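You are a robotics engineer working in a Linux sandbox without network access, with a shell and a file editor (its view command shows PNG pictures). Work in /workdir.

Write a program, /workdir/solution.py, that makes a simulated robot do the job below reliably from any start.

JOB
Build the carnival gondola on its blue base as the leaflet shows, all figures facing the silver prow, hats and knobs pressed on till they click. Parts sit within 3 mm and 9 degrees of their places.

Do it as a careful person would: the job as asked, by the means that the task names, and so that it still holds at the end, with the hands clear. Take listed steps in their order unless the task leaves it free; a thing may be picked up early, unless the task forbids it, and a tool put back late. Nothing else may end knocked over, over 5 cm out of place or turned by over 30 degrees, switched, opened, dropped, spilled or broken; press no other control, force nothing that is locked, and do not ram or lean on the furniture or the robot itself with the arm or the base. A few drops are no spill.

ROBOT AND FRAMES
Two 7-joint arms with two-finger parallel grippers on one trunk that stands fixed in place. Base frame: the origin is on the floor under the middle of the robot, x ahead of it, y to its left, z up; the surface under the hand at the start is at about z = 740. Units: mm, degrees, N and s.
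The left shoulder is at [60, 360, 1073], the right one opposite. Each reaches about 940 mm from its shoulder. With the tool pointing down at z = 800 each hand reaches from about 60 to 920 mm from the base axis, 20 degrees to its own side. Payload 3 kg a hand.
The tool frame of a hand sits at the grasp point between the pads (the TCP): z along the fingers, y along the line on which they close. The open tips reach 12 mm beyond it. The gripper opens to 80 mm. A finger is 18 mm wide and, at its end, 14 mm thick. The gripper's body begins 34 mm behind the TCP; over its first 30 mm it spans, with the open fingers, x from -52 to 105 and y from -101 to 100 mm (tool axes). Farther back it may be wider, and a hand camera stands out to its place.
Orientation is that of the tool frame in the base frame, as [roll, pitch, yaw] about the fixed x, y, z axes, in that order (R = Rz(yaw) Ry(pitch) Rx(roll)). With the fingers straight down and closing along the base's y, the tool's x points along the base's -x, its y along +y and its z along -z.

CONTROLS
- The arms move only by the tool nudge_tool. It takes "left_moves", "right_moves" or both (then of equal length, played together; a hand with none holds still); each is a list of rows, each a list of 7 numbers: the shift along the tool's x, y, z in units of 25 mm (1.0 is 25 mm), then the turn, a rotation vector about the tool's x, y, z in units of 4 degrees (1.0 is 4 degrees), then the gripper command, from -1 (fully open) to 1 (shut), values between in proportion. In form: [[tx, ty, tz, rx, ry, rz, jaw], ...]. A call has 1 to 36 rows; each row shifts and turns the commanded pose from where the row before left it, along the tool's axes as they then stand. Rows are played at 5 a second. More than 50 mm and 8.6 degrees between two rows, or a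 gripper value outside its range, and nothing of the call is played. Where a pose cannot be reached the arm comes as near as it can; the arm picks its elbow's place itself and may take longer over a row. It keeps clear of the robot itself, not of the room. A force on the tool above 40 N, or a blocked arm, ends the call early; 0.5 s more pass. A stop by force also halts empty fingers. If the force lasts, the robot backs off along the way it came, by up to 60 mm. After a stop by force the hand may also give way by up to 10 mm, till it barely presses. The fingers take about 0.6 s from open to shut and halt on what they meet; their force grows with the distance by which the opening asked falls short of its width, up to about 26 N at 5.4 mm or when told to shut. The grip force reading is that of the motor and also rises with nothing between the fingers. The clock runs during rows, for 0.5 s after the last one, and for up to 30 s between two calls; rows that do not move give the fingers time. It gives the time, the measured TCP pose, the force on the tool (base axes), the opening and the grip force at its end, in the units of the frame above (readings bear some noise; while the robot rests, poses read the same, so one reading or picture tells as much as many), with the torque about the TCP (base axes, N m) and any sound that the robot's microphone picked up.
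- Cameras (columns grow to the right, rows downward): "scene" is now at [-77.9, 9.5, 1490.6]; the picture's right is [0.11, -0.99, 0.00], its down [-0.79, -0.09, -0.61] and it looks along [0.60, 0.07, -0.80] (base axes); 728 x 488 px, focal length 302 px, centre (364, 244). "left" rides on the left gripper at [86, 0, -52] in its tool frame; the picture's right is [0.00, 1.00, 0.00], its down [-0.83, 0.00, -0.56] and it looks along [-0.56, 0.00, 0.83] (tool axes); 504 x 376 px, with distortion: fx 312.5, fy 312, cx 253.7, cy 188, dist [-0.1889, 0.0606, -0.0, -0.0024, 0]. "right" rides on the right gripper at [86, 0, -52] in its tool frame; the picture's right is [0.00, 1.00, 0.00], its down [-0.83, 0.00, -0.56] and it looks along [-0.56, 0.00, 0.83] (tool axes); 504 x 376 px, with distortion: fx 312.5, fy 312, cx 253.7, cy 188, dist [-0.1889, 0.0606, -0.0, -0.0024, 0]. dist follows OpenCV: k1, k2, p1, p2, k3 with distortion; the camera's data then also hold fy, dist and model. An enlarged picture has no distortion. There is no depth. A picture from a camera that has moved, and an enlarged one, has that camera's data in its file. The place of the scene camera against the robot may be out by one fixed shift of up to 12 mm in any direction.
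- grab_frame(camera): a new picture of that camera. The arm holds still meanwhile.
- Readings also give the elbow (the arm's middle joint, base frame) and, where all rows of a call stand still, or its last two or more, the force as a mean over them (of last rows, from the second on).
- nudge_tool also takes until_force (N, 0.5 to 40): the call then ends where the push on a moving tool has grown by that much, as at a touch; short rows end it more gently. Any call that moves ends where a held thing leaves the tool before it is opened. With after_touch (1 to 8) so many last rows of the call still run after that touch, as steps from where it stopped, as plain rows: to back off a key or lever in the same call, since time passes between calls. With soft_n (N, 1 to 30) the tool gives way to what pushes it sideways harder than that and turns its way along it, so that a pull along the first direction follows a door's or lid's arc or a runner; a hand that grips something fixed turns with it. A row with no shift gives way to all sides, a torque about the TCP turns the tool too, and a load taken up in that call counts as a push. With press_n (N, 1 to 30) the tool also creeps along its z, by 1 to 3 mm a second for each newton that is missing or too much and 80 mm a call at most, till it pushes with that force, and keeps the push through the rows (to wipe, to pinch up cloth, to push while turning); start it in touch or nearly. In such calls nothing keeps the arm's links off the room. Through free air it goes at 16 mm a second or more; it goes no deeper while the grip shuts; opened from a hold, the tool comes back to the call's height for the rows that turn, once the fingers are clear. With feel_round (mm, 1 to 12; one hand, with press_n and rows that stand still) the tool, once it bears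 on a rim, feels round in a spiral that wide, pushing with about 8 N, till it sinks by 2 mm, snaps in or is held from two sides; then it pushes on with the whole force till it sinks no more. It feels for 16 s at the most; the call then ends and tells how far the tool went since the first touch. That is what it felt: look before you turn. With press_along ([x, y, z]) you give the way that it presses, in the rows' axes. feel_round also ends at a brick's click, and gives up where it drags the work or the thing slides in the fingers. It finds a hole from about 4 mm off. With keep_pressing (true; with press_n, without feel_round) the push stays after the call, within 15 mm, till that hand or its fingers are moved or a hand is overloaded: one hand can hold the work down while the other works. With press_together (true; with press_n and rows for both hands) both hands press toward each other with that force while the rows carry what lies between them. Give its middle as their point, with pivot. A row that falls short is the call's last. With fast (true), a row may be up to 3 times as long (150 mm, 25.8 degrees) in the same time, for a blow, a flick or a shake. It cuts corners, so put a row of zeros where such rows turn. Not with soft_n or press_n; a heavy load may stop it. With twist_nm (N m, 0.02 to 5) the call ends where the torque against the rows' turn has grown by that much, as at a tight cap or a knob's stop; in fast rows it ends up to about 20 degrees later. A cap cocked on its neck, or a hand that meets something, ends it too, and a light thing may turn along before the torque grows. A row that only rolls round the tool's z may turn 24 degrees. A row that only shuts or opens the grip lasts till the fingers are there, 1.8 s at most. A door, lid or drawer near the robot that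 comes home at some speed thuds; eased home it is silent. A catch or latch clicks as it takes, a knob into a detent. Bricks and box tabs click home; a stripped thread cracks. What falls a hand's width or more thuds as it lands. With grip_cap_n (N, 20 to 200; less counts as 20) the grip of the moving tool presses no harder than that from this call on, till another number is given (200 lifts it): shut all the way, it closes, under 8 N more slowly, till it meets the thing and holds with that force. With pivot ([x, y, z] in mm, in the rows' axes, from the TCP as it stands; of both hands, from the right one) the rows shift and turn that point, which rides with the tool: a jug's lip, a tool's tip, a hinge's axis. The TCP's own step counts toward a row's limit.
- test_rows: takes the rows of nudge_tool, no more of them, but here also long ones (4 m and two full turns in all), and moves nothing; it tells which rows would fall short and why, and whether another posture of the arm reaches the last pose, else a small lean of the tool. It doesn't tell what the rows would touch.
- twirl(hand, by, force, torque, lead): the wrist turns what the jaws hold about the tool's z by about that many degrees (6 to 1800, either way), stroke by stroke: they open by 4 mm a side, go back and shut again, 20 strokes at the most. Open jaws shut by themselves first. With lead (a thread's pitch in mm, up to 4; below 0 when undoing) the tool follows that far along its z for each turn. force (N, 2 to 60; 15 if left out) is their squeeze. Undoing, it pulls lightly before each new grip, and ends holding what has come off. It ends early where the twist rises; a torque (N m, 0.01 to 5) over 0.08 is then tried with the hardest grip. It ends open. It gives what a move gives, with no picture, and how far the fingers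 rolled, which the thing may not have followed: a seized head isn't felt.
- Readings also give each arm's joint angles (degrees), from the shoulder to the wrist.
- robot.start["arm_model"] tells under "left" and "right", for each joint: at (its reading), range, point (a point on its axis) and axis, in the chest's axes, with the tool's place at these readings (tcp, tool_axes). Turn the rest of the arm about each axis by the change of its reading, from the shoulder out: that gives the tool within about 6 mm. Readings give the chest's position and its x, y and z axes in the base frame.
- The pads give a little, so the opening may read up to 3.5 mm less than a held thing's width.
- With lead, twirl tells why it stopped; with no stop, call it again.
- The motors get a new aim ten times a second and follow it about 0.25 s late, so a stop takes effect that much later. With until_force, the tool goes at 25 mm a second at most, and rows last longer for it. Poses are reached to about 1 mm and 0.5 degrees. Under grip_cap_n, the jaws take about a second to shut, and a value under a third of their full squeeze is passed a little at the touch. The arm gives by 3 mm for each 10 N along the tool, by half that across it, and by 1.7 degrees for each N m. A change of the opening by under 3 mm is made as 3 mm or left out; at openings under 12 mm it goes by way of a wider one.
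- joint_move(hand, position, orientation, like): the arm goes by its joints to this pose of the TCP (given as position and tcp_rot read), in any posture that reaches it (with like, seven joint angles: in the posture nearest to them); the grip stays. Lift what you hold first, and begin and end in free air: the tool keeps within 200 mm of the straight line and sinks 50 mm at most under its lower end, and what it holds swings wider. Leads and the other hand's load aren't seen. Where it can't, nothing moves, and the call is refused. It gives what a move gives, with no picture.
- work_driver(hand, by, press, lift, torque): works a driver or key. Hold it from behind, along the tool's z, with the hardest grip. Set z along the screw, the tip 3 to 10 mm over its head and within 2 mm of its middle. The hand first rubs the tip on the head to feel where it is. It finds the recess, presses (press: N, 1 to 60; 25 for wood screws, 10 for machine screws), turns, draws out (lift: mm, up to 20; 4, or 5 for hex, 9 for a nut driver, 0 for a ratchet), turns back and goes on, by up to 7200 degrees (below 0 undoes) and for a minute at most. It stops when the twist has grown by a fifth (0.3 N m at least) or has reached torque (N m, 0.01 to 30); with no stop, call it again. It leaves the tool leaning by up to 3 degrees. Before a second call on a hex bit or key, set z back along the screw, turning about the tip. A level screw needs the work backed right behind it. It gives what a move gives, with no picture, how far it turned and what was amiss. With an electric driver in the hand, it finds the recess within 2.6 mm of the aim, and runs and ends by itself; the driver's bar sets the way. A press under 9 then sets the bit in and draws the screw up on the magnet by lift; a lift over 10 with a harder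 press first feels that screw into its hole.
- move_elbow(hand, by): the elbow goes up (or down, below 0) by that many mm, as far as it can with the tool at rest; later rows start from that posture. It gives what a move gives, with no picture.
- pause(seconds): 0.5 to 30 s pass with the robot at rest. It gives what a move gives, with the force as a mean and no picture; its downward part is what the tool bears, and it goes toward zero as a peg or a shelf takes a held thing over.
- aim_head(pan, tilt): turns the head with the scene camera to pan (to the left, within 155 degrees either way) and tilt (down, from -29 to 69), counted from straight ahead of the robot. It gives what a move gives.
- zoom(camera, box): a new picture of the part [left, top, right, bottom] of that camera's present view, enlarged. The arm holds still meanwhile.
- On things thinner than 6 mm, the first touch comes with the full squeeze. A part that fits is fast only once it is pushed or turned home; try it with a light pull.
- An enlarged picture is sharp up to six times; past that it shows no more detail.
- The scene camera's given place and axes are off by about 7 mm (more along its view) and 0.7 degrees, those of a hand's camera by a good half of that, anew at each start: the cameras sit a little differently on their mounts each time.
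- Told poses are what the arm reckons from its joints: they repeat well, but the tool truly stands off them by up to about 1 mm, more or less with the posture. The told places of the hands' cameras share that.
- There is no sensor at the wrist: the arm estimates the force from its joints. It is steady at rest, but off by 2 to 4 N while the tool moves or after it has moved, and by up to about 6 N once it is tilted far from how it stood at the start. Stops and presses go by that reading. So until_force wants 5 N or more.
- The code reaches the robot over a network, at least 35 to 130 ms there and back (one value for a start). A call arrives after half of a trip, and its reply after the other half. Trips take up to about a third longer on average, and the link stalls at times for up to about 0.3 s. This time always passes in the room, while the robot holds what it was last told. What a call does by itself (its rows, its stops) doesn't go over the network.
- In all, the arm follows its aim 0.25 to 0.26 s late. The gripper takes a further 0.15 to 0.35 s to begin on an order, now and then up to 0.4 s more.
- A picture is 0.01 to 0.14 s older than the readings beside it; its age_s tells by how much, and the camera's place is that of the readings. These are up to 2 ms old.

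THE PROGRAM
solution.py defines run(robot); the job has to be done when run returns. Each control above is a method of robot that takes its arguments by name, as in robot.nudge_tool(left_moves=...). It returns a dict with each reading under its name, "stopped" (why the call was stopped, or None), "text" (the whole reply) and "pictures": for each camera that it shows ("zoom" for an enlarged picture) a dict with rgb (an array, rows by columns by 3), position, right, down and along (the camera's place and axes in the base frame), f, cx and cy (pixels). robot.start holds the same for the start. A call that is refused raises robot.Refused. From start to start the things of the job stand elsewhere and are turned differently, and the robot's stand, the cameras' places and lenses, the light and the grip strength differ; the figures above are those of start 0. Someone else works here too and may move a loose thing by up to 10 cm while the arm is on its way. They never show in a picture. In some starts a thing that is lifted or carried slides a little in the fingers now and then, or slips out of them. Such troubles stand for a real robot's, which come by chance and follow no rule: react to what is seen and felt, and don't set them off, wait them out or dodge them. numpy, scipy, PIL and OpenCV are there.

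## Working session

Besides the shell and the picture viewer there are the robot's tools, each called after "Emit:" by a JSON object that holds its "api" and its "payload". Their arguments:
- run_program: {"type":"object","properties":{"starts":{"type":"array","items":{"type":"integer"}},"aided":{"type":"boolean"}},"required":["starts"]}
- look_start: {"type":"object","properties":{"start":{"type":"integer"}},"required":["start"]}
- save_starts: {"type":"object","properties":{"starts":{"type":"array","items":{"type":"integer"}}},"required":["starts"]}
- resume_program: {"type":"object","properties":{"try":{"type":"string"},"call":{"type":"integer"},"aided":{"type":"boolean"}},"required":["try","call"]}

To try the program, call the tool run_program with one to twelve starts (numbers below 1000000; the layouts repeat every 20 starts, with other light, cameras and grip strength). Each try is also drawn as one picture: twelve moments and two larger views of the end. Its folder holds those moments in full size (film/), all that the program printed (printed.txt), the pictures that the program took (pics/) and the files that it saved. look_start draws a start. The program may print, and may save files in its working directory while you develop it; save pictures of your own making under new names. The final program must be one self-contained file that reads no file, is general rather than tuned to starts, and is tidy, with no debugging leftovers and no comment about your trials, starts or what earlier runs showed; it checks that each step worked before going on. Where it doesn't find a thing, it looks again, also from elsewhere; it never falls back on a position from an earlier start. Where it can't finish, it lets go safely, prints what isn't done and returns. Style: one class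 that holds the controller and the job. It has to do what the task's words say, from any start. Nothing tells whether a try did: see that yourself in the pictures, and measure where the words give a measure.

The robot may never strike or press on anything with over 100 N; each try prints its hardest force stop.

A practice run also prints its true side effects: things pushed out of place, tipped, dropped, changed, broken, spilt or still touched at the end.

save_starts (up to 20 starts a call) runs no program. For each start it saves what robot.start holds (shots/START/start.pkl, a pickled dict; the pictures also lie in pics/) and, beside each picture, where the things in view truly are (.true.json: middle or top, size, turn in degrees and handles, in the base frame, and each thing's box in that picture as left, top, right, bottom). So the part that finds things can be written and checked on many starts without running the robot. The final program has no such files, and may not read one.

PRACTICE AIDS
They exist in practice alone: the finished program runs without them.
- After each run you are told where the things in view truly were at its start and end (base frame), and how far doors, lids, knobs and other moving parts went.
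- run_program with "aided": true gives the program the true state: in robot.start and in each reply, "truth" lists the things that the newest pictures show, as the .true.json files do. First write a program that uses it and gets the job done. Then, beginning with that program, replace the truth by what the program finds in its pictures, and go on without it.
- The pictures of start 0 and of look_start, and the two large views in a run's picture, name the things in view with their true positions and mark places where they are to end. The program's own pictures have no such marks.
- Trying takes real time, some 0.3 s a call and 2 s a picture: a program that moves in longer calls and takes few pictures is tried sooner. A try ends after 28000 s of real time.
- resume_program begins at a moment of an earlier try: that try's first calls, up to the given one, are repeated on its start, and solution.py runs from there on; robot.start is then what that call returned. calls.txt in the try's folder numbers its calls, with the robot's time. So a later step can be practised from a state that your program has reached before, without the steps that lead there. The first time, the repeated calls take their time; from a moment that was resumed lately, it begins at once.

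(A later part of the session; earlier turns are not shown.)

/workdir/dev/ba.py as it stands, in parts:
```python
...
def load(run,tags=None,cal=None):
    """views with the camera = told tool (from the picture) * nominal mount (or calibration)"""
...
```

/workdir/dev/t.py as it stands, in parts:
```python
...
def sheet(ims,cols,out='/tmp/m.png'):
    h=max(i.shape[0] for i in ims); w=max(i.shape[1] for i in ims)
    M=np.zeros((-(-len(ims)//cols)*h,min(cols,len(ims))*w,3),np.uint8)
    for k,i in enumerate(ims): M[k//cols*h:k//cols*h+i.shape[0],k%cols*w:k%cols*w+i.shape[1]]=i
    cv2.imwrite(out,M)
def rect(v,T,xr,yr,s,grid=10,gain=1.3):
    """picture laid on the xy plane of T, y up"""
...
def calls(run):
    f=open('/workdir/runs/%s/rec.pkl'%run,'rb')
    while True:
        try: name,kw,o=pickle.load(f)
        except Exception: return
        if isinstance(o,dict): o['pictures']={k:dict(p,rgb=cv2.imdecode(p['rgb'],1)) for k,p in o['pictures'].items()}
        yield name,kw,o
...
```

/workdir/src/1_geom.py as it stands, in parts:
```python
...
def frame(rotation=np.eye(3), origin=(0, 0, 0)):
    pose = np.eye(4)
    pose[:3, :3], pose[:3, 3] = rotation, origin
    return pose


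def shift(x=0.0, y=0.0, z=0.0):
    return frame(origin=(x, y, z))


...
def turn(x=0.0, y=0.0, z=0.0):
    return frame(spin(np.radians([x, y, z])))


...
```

Emit:
{"api": "run_program", "payload": {"starts": [11,12,13,14,15,16,17,18,19], "aided": true}}

```text
start 11: the program ran to its end; ended at 165 s after 143 calls; force stops 0; side effects: none; picture: runs/012_start11/film.png
truly, at the start (base frame, mm): gondola hull middle [396.0, 80.0, 773.0], turned -90.0 degrees; red seat middle [340.0, 340.0, 772.0], turned 158.0 degrees; pink lady figure middle [655.0, 296.0, 765.0], turned -155.0 degrees; purple gentleman figure middle [317.0, 128.0, 776.0], turned -100.0 degrees; striped gondolier figure middle [528.0, 479.0, 776.0], turned -93.0 degrees; silver prow comb middle [583.0, -170.0, 793.0], turned -90.0 degrees; gold stern curl middle [523.0, -161.0, 783.0], turned -90.0 degrees; wooden oar middle [463.0, -180.0, 797.0], turned -90.0 degrees; little lantern middle [646.0, -203.0, 764.0], turned 142.0 degrees; red striped pole middle [533.0, -265.0, 810.0], turned -90.0 degrees; blue striped pole middle [468.0, -265.0, 810.0], turned -90.0 degrees; straw hat middle [327.0, 76.0, 756.0], turned -131.0 degrees; black hat middle [533.0, 429.0, 757.0], turned -90.0 degrees; gold knob middle [418.0, -190.0, 758.0], turned 76.0 degrees; gold knob middle [403.0, -240.0, 758.0], turned 27.0 degrees; canal base middle [533.0, 80.0, 763.0], turned -90.0 degrees
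truly, at the end (base frame, mm): gondola hull middle [396.0, 80.0, 773.0], turned -90.0 degrees; red seat middle [340.0, 340.0, 772.0], turned 158.0 degrees; pink lady figure middle [655.0, 296.0, 765.0], turned -155.0 degrees; purple gentleman figure middle [317.0, 128.0, 776.0], turned -100.0 degrees; striped gondolier figure middle [528.0, 479.0, 776.0], turned -93.0 degrees; silver prow comb middle [583.0, -170.0, 793.0], turned -90.0 degrees; gold stern curl middle [523.0, -161.0, 783.0], turned -90.0 degrees; wooden oar middle [463.0, -180.0, 797.0], turned -90.0 degrees; little lantern middle [646.0, -203.0, 764.0], turned 142.0 degrees; red striped pole middle [533.0, -265.0, 810.0], turned -90.0 degrees; blue striped pole middle [468.0, -265.0, 810.0], turned -90.0 degrees; straw hat middle [327.0, 76.0, 756.0], turned -131.0 degrees; black hat middle [533.0, 429.0, 757.0], turned -90.0 degrees; gold knob middle [418.0, -190.0, 758.0], turned 76.0 degrees; gold knob middle [403.0, -240.0, 758.0], turned 27.0 degrees; folded teal t-shirt middle [613.0, -455.0, 771.0], turned -89.0 degrees

start 12: the program ran to its end; ended at 169 s after 138 calls; force stops 0; side effects: none; picture: runs/012_start12/film.png
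truly, at the start (base frame, mm): gondola hull middle [383.0, -158.0, 773.0], turned 89.0 degrees; red seat middle [528.0, 265.0, 772.0], turned -8.0 degrees; pink lady figure middle [346.0, 136.0, 776.0], turned 94.0 degrees; purple gentleman figure middle [655.0, 358.0, 749.0], turned -93.0 degrees; striped gondolier figure middle [436.0, 262.0, 776.0], turned -42.0 degrees; silver prow comb middle [583.0, -270.0, 793.0], turned -90.0 degrees; gold stern curl middle [523.0, -261.0, 783.0], turned -90.0 degrees; wooden oar middle [463.0, -280.0, 797.0], turned -90.0 degrees; little lantern middle [655.0, -298.0, 764.0], turned 166.0 degrees; red striped pole middle [533.0, -365.0, 810.0], turned -90.0 degrees; blue striped pole middle [468.0, -365.0, 810.0], turned -90.0 degrees; straw hat middle [684.0, 297.0, 745.0], turned 162.0 degrees; black hat middle [533.0, 329.0, 757.0], turned -90.0 degrees; gold knob middle [536.0, -333.0, 758.0], turned 176.0 degrees; gondola leaflet middle [785.0, 1.0, 873.0], turned -76.0 degrees; canal base middle [533.0, -20.0, 763.0], turned -90.0 degrees
truly, at the end (base frame, mm): gondola hull middle [383.0, -158.0, 773.0], turned 89.0 degrees; red seat middle [528.0, 265.0, 772.0], turned -8.0 degrees; pink lady figure middle [346.0, 136.0, 776.0], turned 94.0 degrees; purple gentleman figure middle [655.0, 358.0, 749.0], turned -93.0 degrees; striped gondolier figure middle [436.0, 262.0, 776.0], turned -42.0 degrees; silver prow comb middle [583.0, -270.0, 793.0], turned -90.0 degrees; gold stern curl middle [523.0, -261.0, 783.0], turned -90.0 degrees; wooden oar middle [463.0, -280.0, 797.0], turned -90.0 degrees; red striped pole middle [533.0, -365.0, 810.0], turned -90.0 degrees; blue striped pole middle [468.0, -365.0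, 810.0], turned -90.0 degrees; straw hat middle [684.0, 297.0, 745.0], turned 162.0 degrees; black hat middle [533.0, 329.0, 757.0], turned -90.0 degrees; gold knob middle [536.0, -333.0, 758.0], turned 176.0 degrees; gold knob middle [426.0, -356.0, 758.0], turned -56.0 degrees; folded teal t-shirt middle [613.0, -555.0, 771.0], turned -89.0 degrees; folded teal t-shirt middle [623.0, -551.0, 750.0], turned -91.0 degrees

start 13: the program ran to its end; ended at 173 s after 146 calls; force stops 0; side effects: none; picture: runs/012_start13/film.png
truly, at the start (base frame, mm): gondola hull middle [396.0, -20.0, 773.0], turned -90.0 degrees; red seat middle [402.0, 204.0, 772.0], turned 144.0 degrees; pink lady figure middle [594.0, 317.0, 776.0], turned 42.0 degrees; purple gentleman figure middle [668.0, 209.0, 765.0], turned -21.0 degrees; striped gondolier figure middle [416.0, 277.0, 776.0], turned -83.0 degrees; silver prow comb middle [583.0, -269.0, 793.0], turned -90.0 degrees; gold stern curl middle [523.0, -260.0, 783.0], turned -90.0 degrees; wooden oar middle [463.0, -279.0, 797.0], turned -90.0 degrees; little lantern middle [630.0, -332.0, 764.0], turned -131.0 degrees; red striped pole middle [533.0, -365.0, 810.0], turned -90.0 degrees; blue striped pole middle [468.0, -365.0, 810.0], turned -90.0 degrees; straw hat middle [587.0, 366.0, 756.0], turned -59.0 degrees; black hat middle [533.0, 329.0, 757.0], turned -90.0 degrees; gold knob middle [426.0, -340.0, 758.0], turned 156.0 degrees; gold knob middle [371.0, -251.0, 758.0], turned -16.0 degrees; canal base middle [533.0, -20.0, 763.0], turned -90.0 degrees
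truly, at the end (base frame, mm): gondola hull middle [396.0, -20.0, 773.0], turned -90.0 degrees; red seat middle [402.0, 204.0, 772.0], turned 144.0 degrees; pink lady figure middle [594.0, 317.0, 776.0], turned 42.0 degrees; purple gentleman figure middle [668.0, 209.0, 765.0], turned -21.0 degrees; striped gondolier figure middle [416.0, 277.0, 776.0], turned -83.0 degrees; silver prow comb middle [583.0, -269.0, 793.0], turned -90.0 degrees; gold stern curl middle [523.0, -260.0, 783.0], turned -90.0 degrees; wooden oar middle [463.0, -279.0, 797.0], turned -90.0 degrees; little lantern middle [630.0, -332.0, 764.0], turned -131.0 degrees; red striped pole middle [533.0, -365.0, 810.0], turned -90.0 degrees; blue striped pole middle [468.0, -365.0, 810.0], turned -90.0 degrees; straw hat middle [587.0, 366.0, 756.0], turned -59.0 degrees; black hat middle [533.0, 329.0, 757.0], turned -90.0 degrees; gold knob middle [426.0, -340.0, 758.0], turned 156.0 degrees; gold knob middle [371.0, -251.0, 758.0], turned -16.0 degrees; gondola work board middle [458.0, -20.0, 754.0], turned -90.0 degrees

start 14: the program ran to its end; ended at 163 s after 134 calls; force stops 0; side effects: none; picture: runs/012_start14/film.png
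truly, at the start (base frame, mm): gondola hull middle [496.0, -70.0, 773.0], turned -90.0 degrees; red seat middle [660.0, 363.0, 761.0], turned 122.0 degrees; pink lady figure middle [576.0, 336.0, 776.0], turned -46.0 degrees; purple gentleman figure middle [551.0, 269.0, 776.0], turned 9.0 degrees; striped gondolier figure middle [686.0, 156.0, 776.0], turned -113.0 degrees; silver prow comb middle [683.0, -319.0, 793.0], turned -90.0 degrees; gold stern curl middle [623.0, -310.0, 783.0], turned -90.0 degrees; wooden oar middle [563.0, -329.0, 797.0], turned -90.0 degrees; little lantern middle [751.0, -419.0, 764.0], turned -78.0 degrees; red striped pole middle [633.0, -415.0, 810.0], turned -90.0 degrees; blue striped pole middle [568.0, -415.0, 810.0], turned -90.0 degrees; straw hat middle [826.0, 247.0, 745.0], turned 108.0 degrees; black hat middle [633.0, 279.0, 757.0], turned -90.0 degrees; gold knob middle [612.0, -362.0, 758.0], turned 14.0 degrees; gold knob middle [516.0, -289.0, 758.0], turned -2.0 degrees; gondola work board middle [558.0, -70.0, 754.0], turned -90.0 degrees
truly, at the end (base frame, mm): gondola hull middle [496.0, -70.0, 773.0], turned -90.0 degrees; red seat middle [660.0, 363.0, 761.0], turned 122.0 degrees; pink lady figure middle [576.0, 336.0, 776.0], turned -46.0 degrees; purple gentleman figure middle [551.0, 269.0, 776.0], turned 9.0 degrees; striped gondolier figure middle [686.0, 156.0, 776.0], turned -113.0 degrees; silver prow comb middle [683.0, -319.0, 793.0], turned -90.0 degrees; gold stern curl middle [623.0, -310.0, 783.0], turned -90.0 degrees; wooden oar middle [563.0, -329.0, 797.0], turned -90.0 degrees; red striped pole middle [633.0, -415.0, 810.0], turned -90.0 degrees; blue striped pole middle [568.0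, -415.0, 810.0], turned -90.0 degrees; straw hat middle [826.0, 247.0, 745.0], turned 108.0 degrees; black hat middle [633.0, 279.0, 757.0], turned -90.0 degrees; gold knob middle [612.0, -362.0, 758.0], turned 14.0 degrees; gold knob middle [516.0, -289.0, 758.0], turned -2.0 degrees; canal base middle [633.0, -70.0, 763.0], turned -90.0 degrees; gondola work board middle [558.0, -70.0, 754.0], turned -90.0 degrees

start 15: the program ran to its end; ended at 168 s after 138 calls; force stops 0; side effects: none; picture: runs/012_start15/film.png
truly, at the start (base frame, mm): gondola hull middle [404.0, 42.0, 773.0], turned 93.0 degrees; red seat middle [634.0, 243.0, 768.0], turned -125.0 degrees; pink lady figure middle [480.0, 409.0, 765.0], turned 33.0 degrees; purple gentleman figure middle [310.0, 4.0, 776.0], turned -133.0 degrees; striped gondolier figure middle [327.0, 162.0, 776.0], turned -71.0 degrees; silver prow comb middle [583.0, -270.0, 793.0], turned -90.0 degrees; gold stern curl middle [523.0, -261.0, 783.0], turned -90.0 degrees; wooden oar middle [463.0, -280.0, 797.0], turned -90.0 degrees; little lantern middle [648.0, -308.0, 764.0], turned 161.0 degrees; red striped pole middle [533.0, -365.0, 810.0], turned -90.0 degrees; blue striped pole middle [468.0, -365.0, 810.0], turned -90.0 degrees; straw hat middle [434.0, 320.0, 756.0], turned 101.0 degrees; black hat middle [533.0, 329.0, 757.0], turned -90.0 degrees; gold knob middle [530.0, -308.0, 758.0], turned 35.0 degrees; gondola leaflet middle [783.0, -36.0, 873.0], turned -89.0 degrees; canal base middle [533.0, -20.0, 763.0], turned -90.0 degrees
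truly, at the end (base frame, mm): gondola hull middle [404.0, 42.0, 773.0], turned 93.0 degrees; red seat middle [634.0, 243.0, 768.0], turned -125.0 degrees; pink lady figure middle [480.0, 409.0, 765.0], turned 33.0 degrees; purple gentleman figure middle [310.0, 4.0, 776.0], turned -133.0 degrees; striped gondolier figure middle [327.0, 162.0, 776.0], turned -71.0 degrees; silver prow comb middle [583.0, -270.0, 793.0], turned -90.0 degrees; gold stern curl middle [523.0, -261.0, 783.0], turned -90.0 degrees; wooden oar middle [463.0, -280.0, 797.0], turned -90.0 degrees; little lantern middle [648.0, -308.0, 764.0], turned 161.0 degrees; red striped pole middle [533.0, -365.0, 810.0], turned -90.0 degrees; blue striped pole middle [468.0, -365.0, 810.0], turned -90.0 degrees; straw hat middle [434.0, 320.0, 756.0], turned 101.0 degrees; black hat middle [533.0, 329.0, 757.0], turned -90.0 degrees; gold knob middle [370.0, -320.0, 758.0], turned 13.0 degrees; gold knob middle [530.0, -308.0, 758.0], turned 35.0 degrees; gondola work board middle [458.0, -20.0, 754.0], turned -90.0 degrees

start 16: the program ran to its end; ended at 158 s after 138 calls; force stops 0; side effects: none; picture: runs/012_start16/film.png
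truly, at the start (base frame, mm): gondola hull middle [396.0, -70.0, 773.0], turned -90.0 degrees; red seat middle [659.0, 144.0, 761.0], turned -64.0 degrees; pink lady figure middle [327.0, -63.0, 776.0], turned -6.0 degrees; purple gentleman figure middle [364.0, 161.0, 776.0], turned 153.0 degrees; striped gondolier figure middle [432.0, 240.0, 776.0], turned -83.0 degrees; silver prow comb middle [583.0, -319.0, 793.0], turned -90.0 degrees; gold stern curl middle [523.0, -310.0, 783.0], turned -90.0 degrees; wooden oar middle [463.0, -329.0, 797.0], turned -90.0 degrees; little lantern middle [436.0, -410.0, 775.0], turned -23.0 degrees; red striped pole middle [533.0, -415.0, 810.0], turned -90.0 degrees; blue striped pole middle [468.0, -415.0, 810.0], turned -90.0 degrees; straw hat middle [362.0, 117.0, 756.0], turned -135.0 degrees; black hat middle [533.0, 279.0, 757.0], turned -90.0 degrees; gold knob middle [562.0, -311.0, 758.0], turned -89.0 degrees; gold knob middle [563.0, -381.0, 758.0], turned 95.0 degrees; canal base middle [533.0, -70.0, 763.0], turned -90.0 degrees
truly, at the end (base frame, mm): gondola hull middle [396.0, -70.0, 773.0], turned -90.0 degrees; red seat middle [659.0, 144.0, 761.0], turned -64.0 degrees; pink lady figure middle [327.0, -63.0, 776.0], turned -6.0 degrees; purple gentleman figure middle [364.0, 161.0, 776.0], turned 153.0 degrees; striped gondolier figure middle [432.0, 240.0, 776.0], turned -83.0 degrees; silver prow comb middle [583.0, -319.0, 793.0], turned -90.0 degrees; gold stern curl middle [523.0, -310.0, 783.0], turned -90.0 degrees; wooden oar middle [463.0, -329.0, 797.0], turned -90.0 degrees; little lantern middle [436.0, -410.0, 775.0], turned -23.0 degrees; red striped pole middle [533.0, -415.0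, 810.0], turned -90.0 degrees; blue striped pole middle [468.0, -415.0, 810.0], turned -90.0 degrees; straw hat middle [362.0, 117.0, 756.0], turned -135.0 degrees; black hat middle [533.0, 279.0, 757.0], turned -90.0 degrees; gold knob middle [562.0, -311.0, 758.0], turned -89.0 degrees; gold knob middle [563.0, -381.0, 758.0], turned 95.0 degrees; folded teal t-shirt middle [613.0, -604.0, 771.0], turned -89.0 degrees

start 17: the program ran to its end; ended at 172 s after 140 calls; force stops 0; side effects: none; picture: runs/012_start17/film.png
truly, at the start (base frame, mm): gondola hull middle [396.0, -20.0, 773.0], turned -90.0 degrees; red seat middle [392.0, 278.0, 772.0], turned 26.0 degrees; pink lady figure middle [606.0, 221.0, 776.0], turned 152.0 degrees; purple gentleman figure middle [340.0, 122.0, 776.0], turned -110.0 degrees; striped gondolier figure middle [455.0, 266.0, 776.0], turned -78.0 degrees; silver prow comb middle [583.0, -270.0, 793.0], turned -90.0 degrees; gold stern curl middle [523.0, -261.0, 783.0], turned -90.0 degrees; wooden oar middle [463.0, -280.0, 797.0], turned -90.0 degrees; little lantern middle [615.0, -350.0, 775.0], turned 101.0 degrees; red striped pole middle [533.0, -365.0, 810.0], turned -90.0 degrees; blue striped pole middle [468.0, -365.0, 810.0], turned -90.0 degrees; straw hat middle [471.0, 354.0, 756.0], turned 103.0 degrees; black hat middle [533.0, 329.0, 757.0], turned -90.0 degrees; gold knob middle [527.0, -332.0, 758.0], turned 37.0 degrees; gold knob middle [564.0, -357.0, 758.0], turned -83.0 degrees; folded teal t-shirt middle [613.0, -555.0, 771.0], turned -89.0 degrees
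truly, at the end (base frame, mm): gondola hull middle [396.0, -20.0, 773.0], turned -90.0 degrees; red seat middle [392.0, 278.0, 772.0], turned 26.0 degrees; pink lady figure middle [606.0, 221.0, 776.0], turned 152.0 degrees; purple gentleman figure middle [340.0, 122.0, 776.0], turned -110.0 degrees; striped gondolier figure middle [455.0, 266.0, 776.0], turned -78.0 degrees; silver prow comb middle [583.0, -270.0, 793.0], turned -90.0 degrees; gold stern curl middle [523.0, -261.0, 783.0], turned -90.0 degrees; wooden oar middle [463.0, -280.0, 797.0], turned -90.0 degrees; little lantern middle [615.0, -350.0, 775.0], turned 101.0 degrees; red striped pole middle [533.0, -365.0, 810.0], turned -90.0 degrees; blue striped pole middle [468.0, -365.0, 810.0], turned -90.0 degrees; straw hat middle [471.0, 354.0, 756.0], turned 103.0 degrees; black hat middle [533.0, 329.0, 757.0], turned -90.0 degrees; gold knob middle [564.0, -357.0, 758.0], turned -83.0 degrees; folded teal t-shirt middle [613.0, -555.0, 771.0], turned -89.0 degrees; folded teal t-shirt middle [623.0, -551.0, 750.0], turned -91.0 degrees

start 18: the program ran to its end; ended at 152 s after 137 calls; force stops 0; side effects: none; picture: runs/012_start18/film.png
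truly, at the start (base frame, mm): gondola hull middle [496.0, -20.0, 773.0], turned -90.0 degrees; red seat middle [742.0, 279.0, 761.0], turned -6.0 degrees; pink lady figure middle [445.0, 3.0, 776.0], turned -93.0 degrees; purple gentleman figure middle [436.0, 183.0, 776.0], turned 85.0 degrees; striped gondolier figure middle [548.0, 316.0, 776.0], turned 95.0 degrees; silver prow comb middle [683.0, -269.0, 793.0], turned -90.0 degrees; gold stern curl middle [623.0, -260.0, 783.0], turned -90.0 degrees; wooden oar middle [563.0, -279.0, 797.0], turned -90.0 degrees; little lantern middle [730.0, -251.0, 764.0], turned -74.0 degrees; red striped pole middle [633.0, -365.0, 810.0], turned -90.0 degrees; blue striped pole middle [568.0, -365.0, 810.0], turned -90.0 degrees; straw hat middle [676.0, 195.0, 756.0], turned 121.0 degrees; black hat middle [633.0, 329.0, 757.0], turned -90.0 degrees; gold knob middle [536.0, -358.0, 758.0], turned 40.0 degrees; gold knob middle [494.0, -334.0, 758.0], turned 81.0 degrees; canal base middle [633.0, -20.0, 763.0], turned -90.0 degrees
truly, at the end (base frame, mm): gondola hull middle [496.0, -20.0, 773.0], turned -90.0 degrees; red seat middle [742.0, 279.0, 761.0], turned -6.0 degrees; pink lady figure middle [445.0, 3.0, 776.0], turned -93.0 degrees; purple gentleman figure middle [436.0, 183.0, 776.0], turned 85.0 degrees; striped gondolier figure middle [548.0, 316.0, 776.0], turned 95.0 degrees; silver prow comb middle [683.0, -269.0, 793.0], turned -90.0 degrees; gold stern curl middle [623.0, -260.0, 783.0], turned -90.0 degrees; wooden oar middle [563.0, -279.0, 797.0], turned -90.0 degrees; little lantern middle [730.0, -251.0, 764.0], turned -74.0 degrees; red striped pole middle [633.0, -365.0, 810.0],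 turned -90.0 degrees; blue striped pole middle [568.0, -365.0, 810.0], turned -90.0 degrees; straw hat middle [676.0, 195.0, 756.0], turned 121.0 degrees; black hat middle [633.0, 329.0, 757.0], turned -90.0 degrees; gold knob middle [536.0, -358.0, 758.0], turned 40.0 degrees; gold knob middle [494.0, -334.0, 758.0], turned 81.0 degrees; folded teal t-shirt middle [713.0, -554.0, 771.0], turned -89.0 degrees

start 19: the program ran to its end; ended at 180 s after 147 calls; force stops 0; side effects: none; picture: runs/012_start19/film.png
truly, at the start (base frame, mm): gondola hull middle [376.0, -128.0, 773.0], turned 104.0 degrees; red seat middle [362.0, 174.0, 772.0], turned -70.0 degrees; pink lady figure middle [581.0, 320.0, 776.0], turned 104.0 degrees; purple gentleman figure middle [376.0, 234.0, 776.0], turned 61.0 degrees; striped gondolier figure middle [635.0, 199.0, 765.0], turned -33.0 degrees; silver prow comb middle [583.0, -269.0, 793.0], turned -90.0 degrees; gold stern curl middle [523.0, -260.0, 783.0], turned -90.0 degrees; wooden oar middle [463.0, -279.0, 797.0], turned -90.0 degrees; little lantern middle [512.0, -338.0, 775.0], turned -79.0 degrees; red striped pole middle [533.0, -365.0, 810.0], turned -90.0 degrees; blue striped pole middle [468.0, -365.0, 810.0], turned -90.0 degrees; straw hat middle [430.0, 305.0, 756.0], turned 83.0 degrees; black hat middle [533.0, 329.0, 757.0], turned -90.0 degrees; gold knob middle [496.0, -310.0, 758.0], turned -95.0 degrees; canal base middle [533.0, -20.0, 763.0], turned -90.0 degrees; folded teal t-shirt middle [613.0, -554.0, 771.0], turned -89.0 degrees
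truly, at the end (base frame, mm): gondola hull middle [376.0, -128.0, 773.0], turned 104.0 degrees; red seat middle [362.0, 174.0, 772.0], turned -70.0 degrees; pink lady figure middle [581.0, 320.0, 776.0], turned 104.0 degrees; purple gentleman figure middle [376.0, 234.0, 776.0], turned 61.0 degrees; striped gondolier figure middle [635.0, 199.0, 765.0], turned -33.0 degrees; silver prow comb middle [583.0, -269.0, 793.0], turned -90.0 degrees; gold stern curl middle [523.0, -260.0, 783.0], turned -90.0 degrees; wooden oar middle [463.0, -279.0, 797.0], turned -90.0 degrees; little lantern middle [512.0, -338.0, 775.0], turned -79.0 degrees; red striped pole middle [533.0, -365.0, 810.0], turned -90.0 degrees; blue striped pole middle [468.0, -365.0, 810.0], turned -90.0 degrees; black hat middle [533.0, 329.0, 757.0], turned -90.0 degrees; gold knob middle [379.0, -367.0, 758.0], turned -156.0 degrees; gold knob middle [496.0, -310.0, 758.0], turned -95.0 degrees; gondola work board middle [458.0, -20.0, 754.0], turned -90.0 degrees; canal base middle [533.0, -20.0, 763.0], turned -90.0 degrees
```

```bash
cd /workdir; for d in runs/01[012]_start*; do echo -n "$d: "; head -c 1000 $d/printed.txt | sed 's/np.float64//g' | sed -E 's/([0-9]\.[0-9]{2})[0-9]+/\1/g' | tr -s ' \n' ' '; echo; done
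```

```text
runs/010_start0: calib 0.63 calib 0.70 base [532.19 29.52 766.9 ] [(0.86), (0.87)] [-2.57 0.57 -8.77 0.06 0.26 -0.28] [ 0.15 -4.59 5.14 0.05 -0.22 -0.09] 150.7 5.24 
runs/011_start1: calib 0.71 calib 0.67 base [ 583.59 -118.75 766.75] [(0.84), (0.82)] [-6.25 -1.33 1.15 -0.24 -0.15 0.22] [ 0.77 -2.71 -8.87 -0.11 -0.27 0.18] 164.6 6.34 
runs/011_start10: calib 0.72 calib 0.67 base [683.68 -69.61 766.35] [(0.87), (0.85)] [-1.57 -2.96 0.41 -0.38 -0.03 -0.27] [-6.07 0.84 0.77 -0.32 -0.34 -0.18] 159.5 6.07 
runs/011_start2: calib 0.09 calib 0.68 base [543.21 -36.62 762.39] [(0.84), (0.14)] [ 6.83 16.71 15.95 -0.04 0.15 0.07] [ 2.9 0.87 -4.6 -0.19 -0.21 -0.34] 160.2 6.11 
runs/011_start3: calib 0.62 calib 0.70 base [532.71 29.64 766.98] [(0.85), (0.85)] [ 4.29 1.28 -9.66 -0.09 -0.15 -0.01] [ 1.01 0.64 1.14 -0.28 -0. -0.3 ] 161.1 6.29 
runs/011_start4: calib 0.66 calib 0.71 base [633.87 -19.91 767.53] [(0.85), (0.88)] [ 4.31 2.65 1.03 -0.12 0.02 -0.26] [-3.71 0.96 3.46 0.14 0.03 -0.04] 171.4 6.29 
runs/011_start5: calib 0.69 calib 0.67 base [533.55 30.63 767.5 ] [(0.84), (0.86)] [ 0.79 -2.97 -1.82 -0.36 -0.51 -0.35] [ 0.38 1.66 -4.12 0.01 0.12 -0.34] 163.1 6.30 
runs/011_start6: calib 0.65 calib 0.65 base [533.18 -19.94 767.24] [(0.87), (0.85)] [-0.21 -0.3 -3.89 -0.41 -0.05 0.21] [ 0.08 2.96 -1.8 -0.08 -0.07 -0.3 ] 178.4 6.49 
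runs/011_start7: calib 0.70 calib 0.72 base [533.15 -19.21 766.9 ] [(0.86), (0.87)] [-2.26 -1.46 -0.51 -0.12 0.32 -0.34] [ 4.8 -5.86 0.68 -0.42 0.34 -0.65] 162.4 6.38 
runs/011_start8: calib 0.65 calib 0.69 base [533.99 -19.76 767.21] [(0.85), (0.86)] [-0.22 1.19 -4.84 0.1 0.14 0.14] [-0.01 0.19 1.7 -0.42 -0.22 -0.05] 170.2 5.96 
runs/011_start9: calib 0.64 calib 0.72 base [583.06 -20.4 765.49] [(0.58), (0.51)] [ 1.75 0.68 -8.56 -0.08 -0.33 0.14] [-1.83 -0.01 -0.73 0.33 0.4 0.3 ] 162.8 6.36 
runs/012_start11: calib 0.68 calib 0.67 base [532.93 80.19 766.76] [(0.87), (0.86)] [ 0.28 -2.09 -1.32 -0.03 0.01 0.18] [ 2.16 1.07 -3.89 -0.09 0.07 0.28] 165.2 6.01 
runs/012_start12: calib 0.67 calib 0.71 base [533.56 -19.12 767.24] [(0.86), (0.86)] [ 0.69 0.23 7.01 0.01 -0.04 0.24] [ 3.77 -1.22 -2.06 -0.17 0. 0.14] 168.6 5.91 
runs/012_start13: calib 0.08 calib 0.69 base [532.76 -39.89 765.34] [(0.31), (0.55)] [ 7.67 18.08 16.65 0.02 -0.4 0.4 ] [-0.86 0.07 -1.15 0.28 -0.55 0.11] 172.8 6.42 
runs/012_start14: calib 0.71 calib 0.70 base [633.43 -69.81 767.03] [(0.87), (0.87)] [-1.93 -1.09 -1.33 0.36 0.48 -0.06] [ 3.25 1.49 2.53 -0.01 0.41 0.08] 162.9 6.24 
runs/012_start15: calib 0.72 calib 0.72 base [533.51 -19.94 767.04] [(0.89), (0.87)] [ 0.37 -0.53 8.44 -0.38 0.14 0.16] [ 1.65 -1.89 4.13 -0.31 -0.08 0.28] 168.3 5.89 
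runs/012_start16: calib 0.70 calib 0.72 base [534.43 -70.06 767.44] [(0.87), (0.87)] [ 0. -1.36 2.72 -0.4 -0.12 0.26] [-2.57 -2.72 -3.13 0.1 -0.41 0.11] 157.4 6.15 
runs/012_start17: calib 0.63 calib 0.69 base [532.44 -20.95 766.94] [(0.83), (0.86)] [-0.76 3.5 -4.96 -0.13 0. -0.05] [ 1.51 1.06 -0.55 -0.26 -0.1 0.17] 171.6 5.84 
runs/012_start18: calib 0.65 calib 0.69 base [633.48 -20.3 767.03] [(0.86), (0.87)] [ 2.62 2.12 -0.66 0.23 0.26 -0.14] [ 3.32 4.12 1.58 -0.19 -0.07 -0.54] 152.3 6.06 
runs/012_start19: calib 0.67 calib 0.72 base [533.72 -19.68 767.18] [(0.87), (0.87)] [ 2.58 -0.17 -1.88 -0.08 0.5 0.3 ] [-0.86 2. 6.33 -0.38 -0.16 0.33] 179.8 6.26 
```

```bash
cd /workdir && cat >> dev/t.py <<'E'
def RUN(k): return '010_start0' if k==0 else '011_start%d'%k if k<11 else '012_start%d'%k
def data(k): return pickle.load(open('/workdir/runs/%s/data.pkl'%RUN(k),'rb'))
E
cat > /tmp/a.py <<'E'
exec(open('/workdir/dev/t.py').read())
ims=[];ims2=[]
for k in range(20):
    D=data(k); v=Record(**D['survey']); 
    T=[t for t in D['truth'] if 'leaflet' in t['name']]
    if not T:
        T=[t for n,kw,o in calls(RUN(k)) for t in (o.get('truth') or []) if 'leaflet' in t['name']]
    t=T[0]
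    if k==0: print(t)
    L=shift(*t['centre'][:2],740)@turn(z=t['yaw']+90)@shift(-96)@turn(y=28)@frame(np.array([[0,-1,0],[0,0,1],[-1,0,0]]).T)
    ims.append(rect(v,L,(-110,210),(0,110),1.15,0))
    for i,(n,kw,o) in enumerate(c for c in calls(RUN(k)) if c[0]=='zoom'):
        if i==1: ims2.append(cv2.resize(o['pictures']['zoom']['rgb'][188:,100:400,::-1],None,fx=.8,fy=.8)); break
sheet(ims,4); sheet(ims2,5,'/tmp/s.png')
E
python /tmp/a.py
```

```text
{'name': 'gondola leaflet', 'centre': [831.0, -7.0, 873.0], 'size': [420.0, 193.0, 265.0], 'yaw': -92.0, 'tilt': 0, 'foot_top_z': [740.0, 1005.0]}Traceback (most recent call last):
  File "/tmp/a.py", line 8, in <module>
    t=T[0]
      ~^^^
IndexError: list index out of range
```

```bash
cd /workdir && cat > /tmp/a.py <<'E'
exec(open('/workdir/dev/t.py').read())
ims=[];ims2=[]
for k in range(20):
    D=data(k); v=Record(**D['survey']); 
    T=[t for n,kw,o in calls(RUN(k)) for t in (o.get('truth') or []) if 'leaflet' in t['name']]
    t=T[0] if T else dict(centre=D['base'][:3,3]+[280,0,0],yaw=-90)
    print(k,bool(T),np.array(t['centre'])-D['base'][:3,3],t['yaw'])
    L=shift(*t['centre'][:2],740)@turn(z=t['yaw']+90)@shift(-96)@turn(y=28)@frame(np.array([[0,-1,0],[0,0,1],[-1,0,0]]).T)
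    ims.append(rect(v,L,(-110,210),(0,110),1.15,0))
    for i,(n,kw,o) in enumerate(c for c in calls(RUN(k)) if c[0]=='zoom'):
        if i==1: ims2.append(cv2.resize(o['pictures']['zoom']['rgb'][188:,100:400,::-1],None,fx=.8,fy=.8)); break
sheet(ims,4); sheet(ims2,5,'/tmp/s.png')
E
python /tmp/a.py
```

```text
0 True [298.81 -36.52 106.1 ] -92.0
1 False [280.   0.   0.] -90
2 True [295.79  25.62 110.61] -82.0
3 False [280.   0.   0.] -90
4 True [250.13  63.91 105.47] -91.0
5 True [258.45 -57.63 105.5 ] -107.0
6 False [280.   0.   0.] -90
7 False [280.   0.   0.] -90
8 False [280.   0.   0.] -90
9 False [280.   0.   0.] -90
10 False [280.   0.   0.] -90
11 True [313.07  89.81 106.24] -107.0
12 True [251.44  20.12 105.76] -76.0
13 True [306.24 -13.11 107.66] -100.0
14 False [280.   0.   0.] -90
15 True [249.49 -16.06 105.96] -89.0
16 True [292.57  58.06 105.56] -93.0
17 True [247.56 -81.05 106.06] -86.0
18 False [280.   0.   0.] -90
19 True [252.28 -40.32 105.82] -75.0
```

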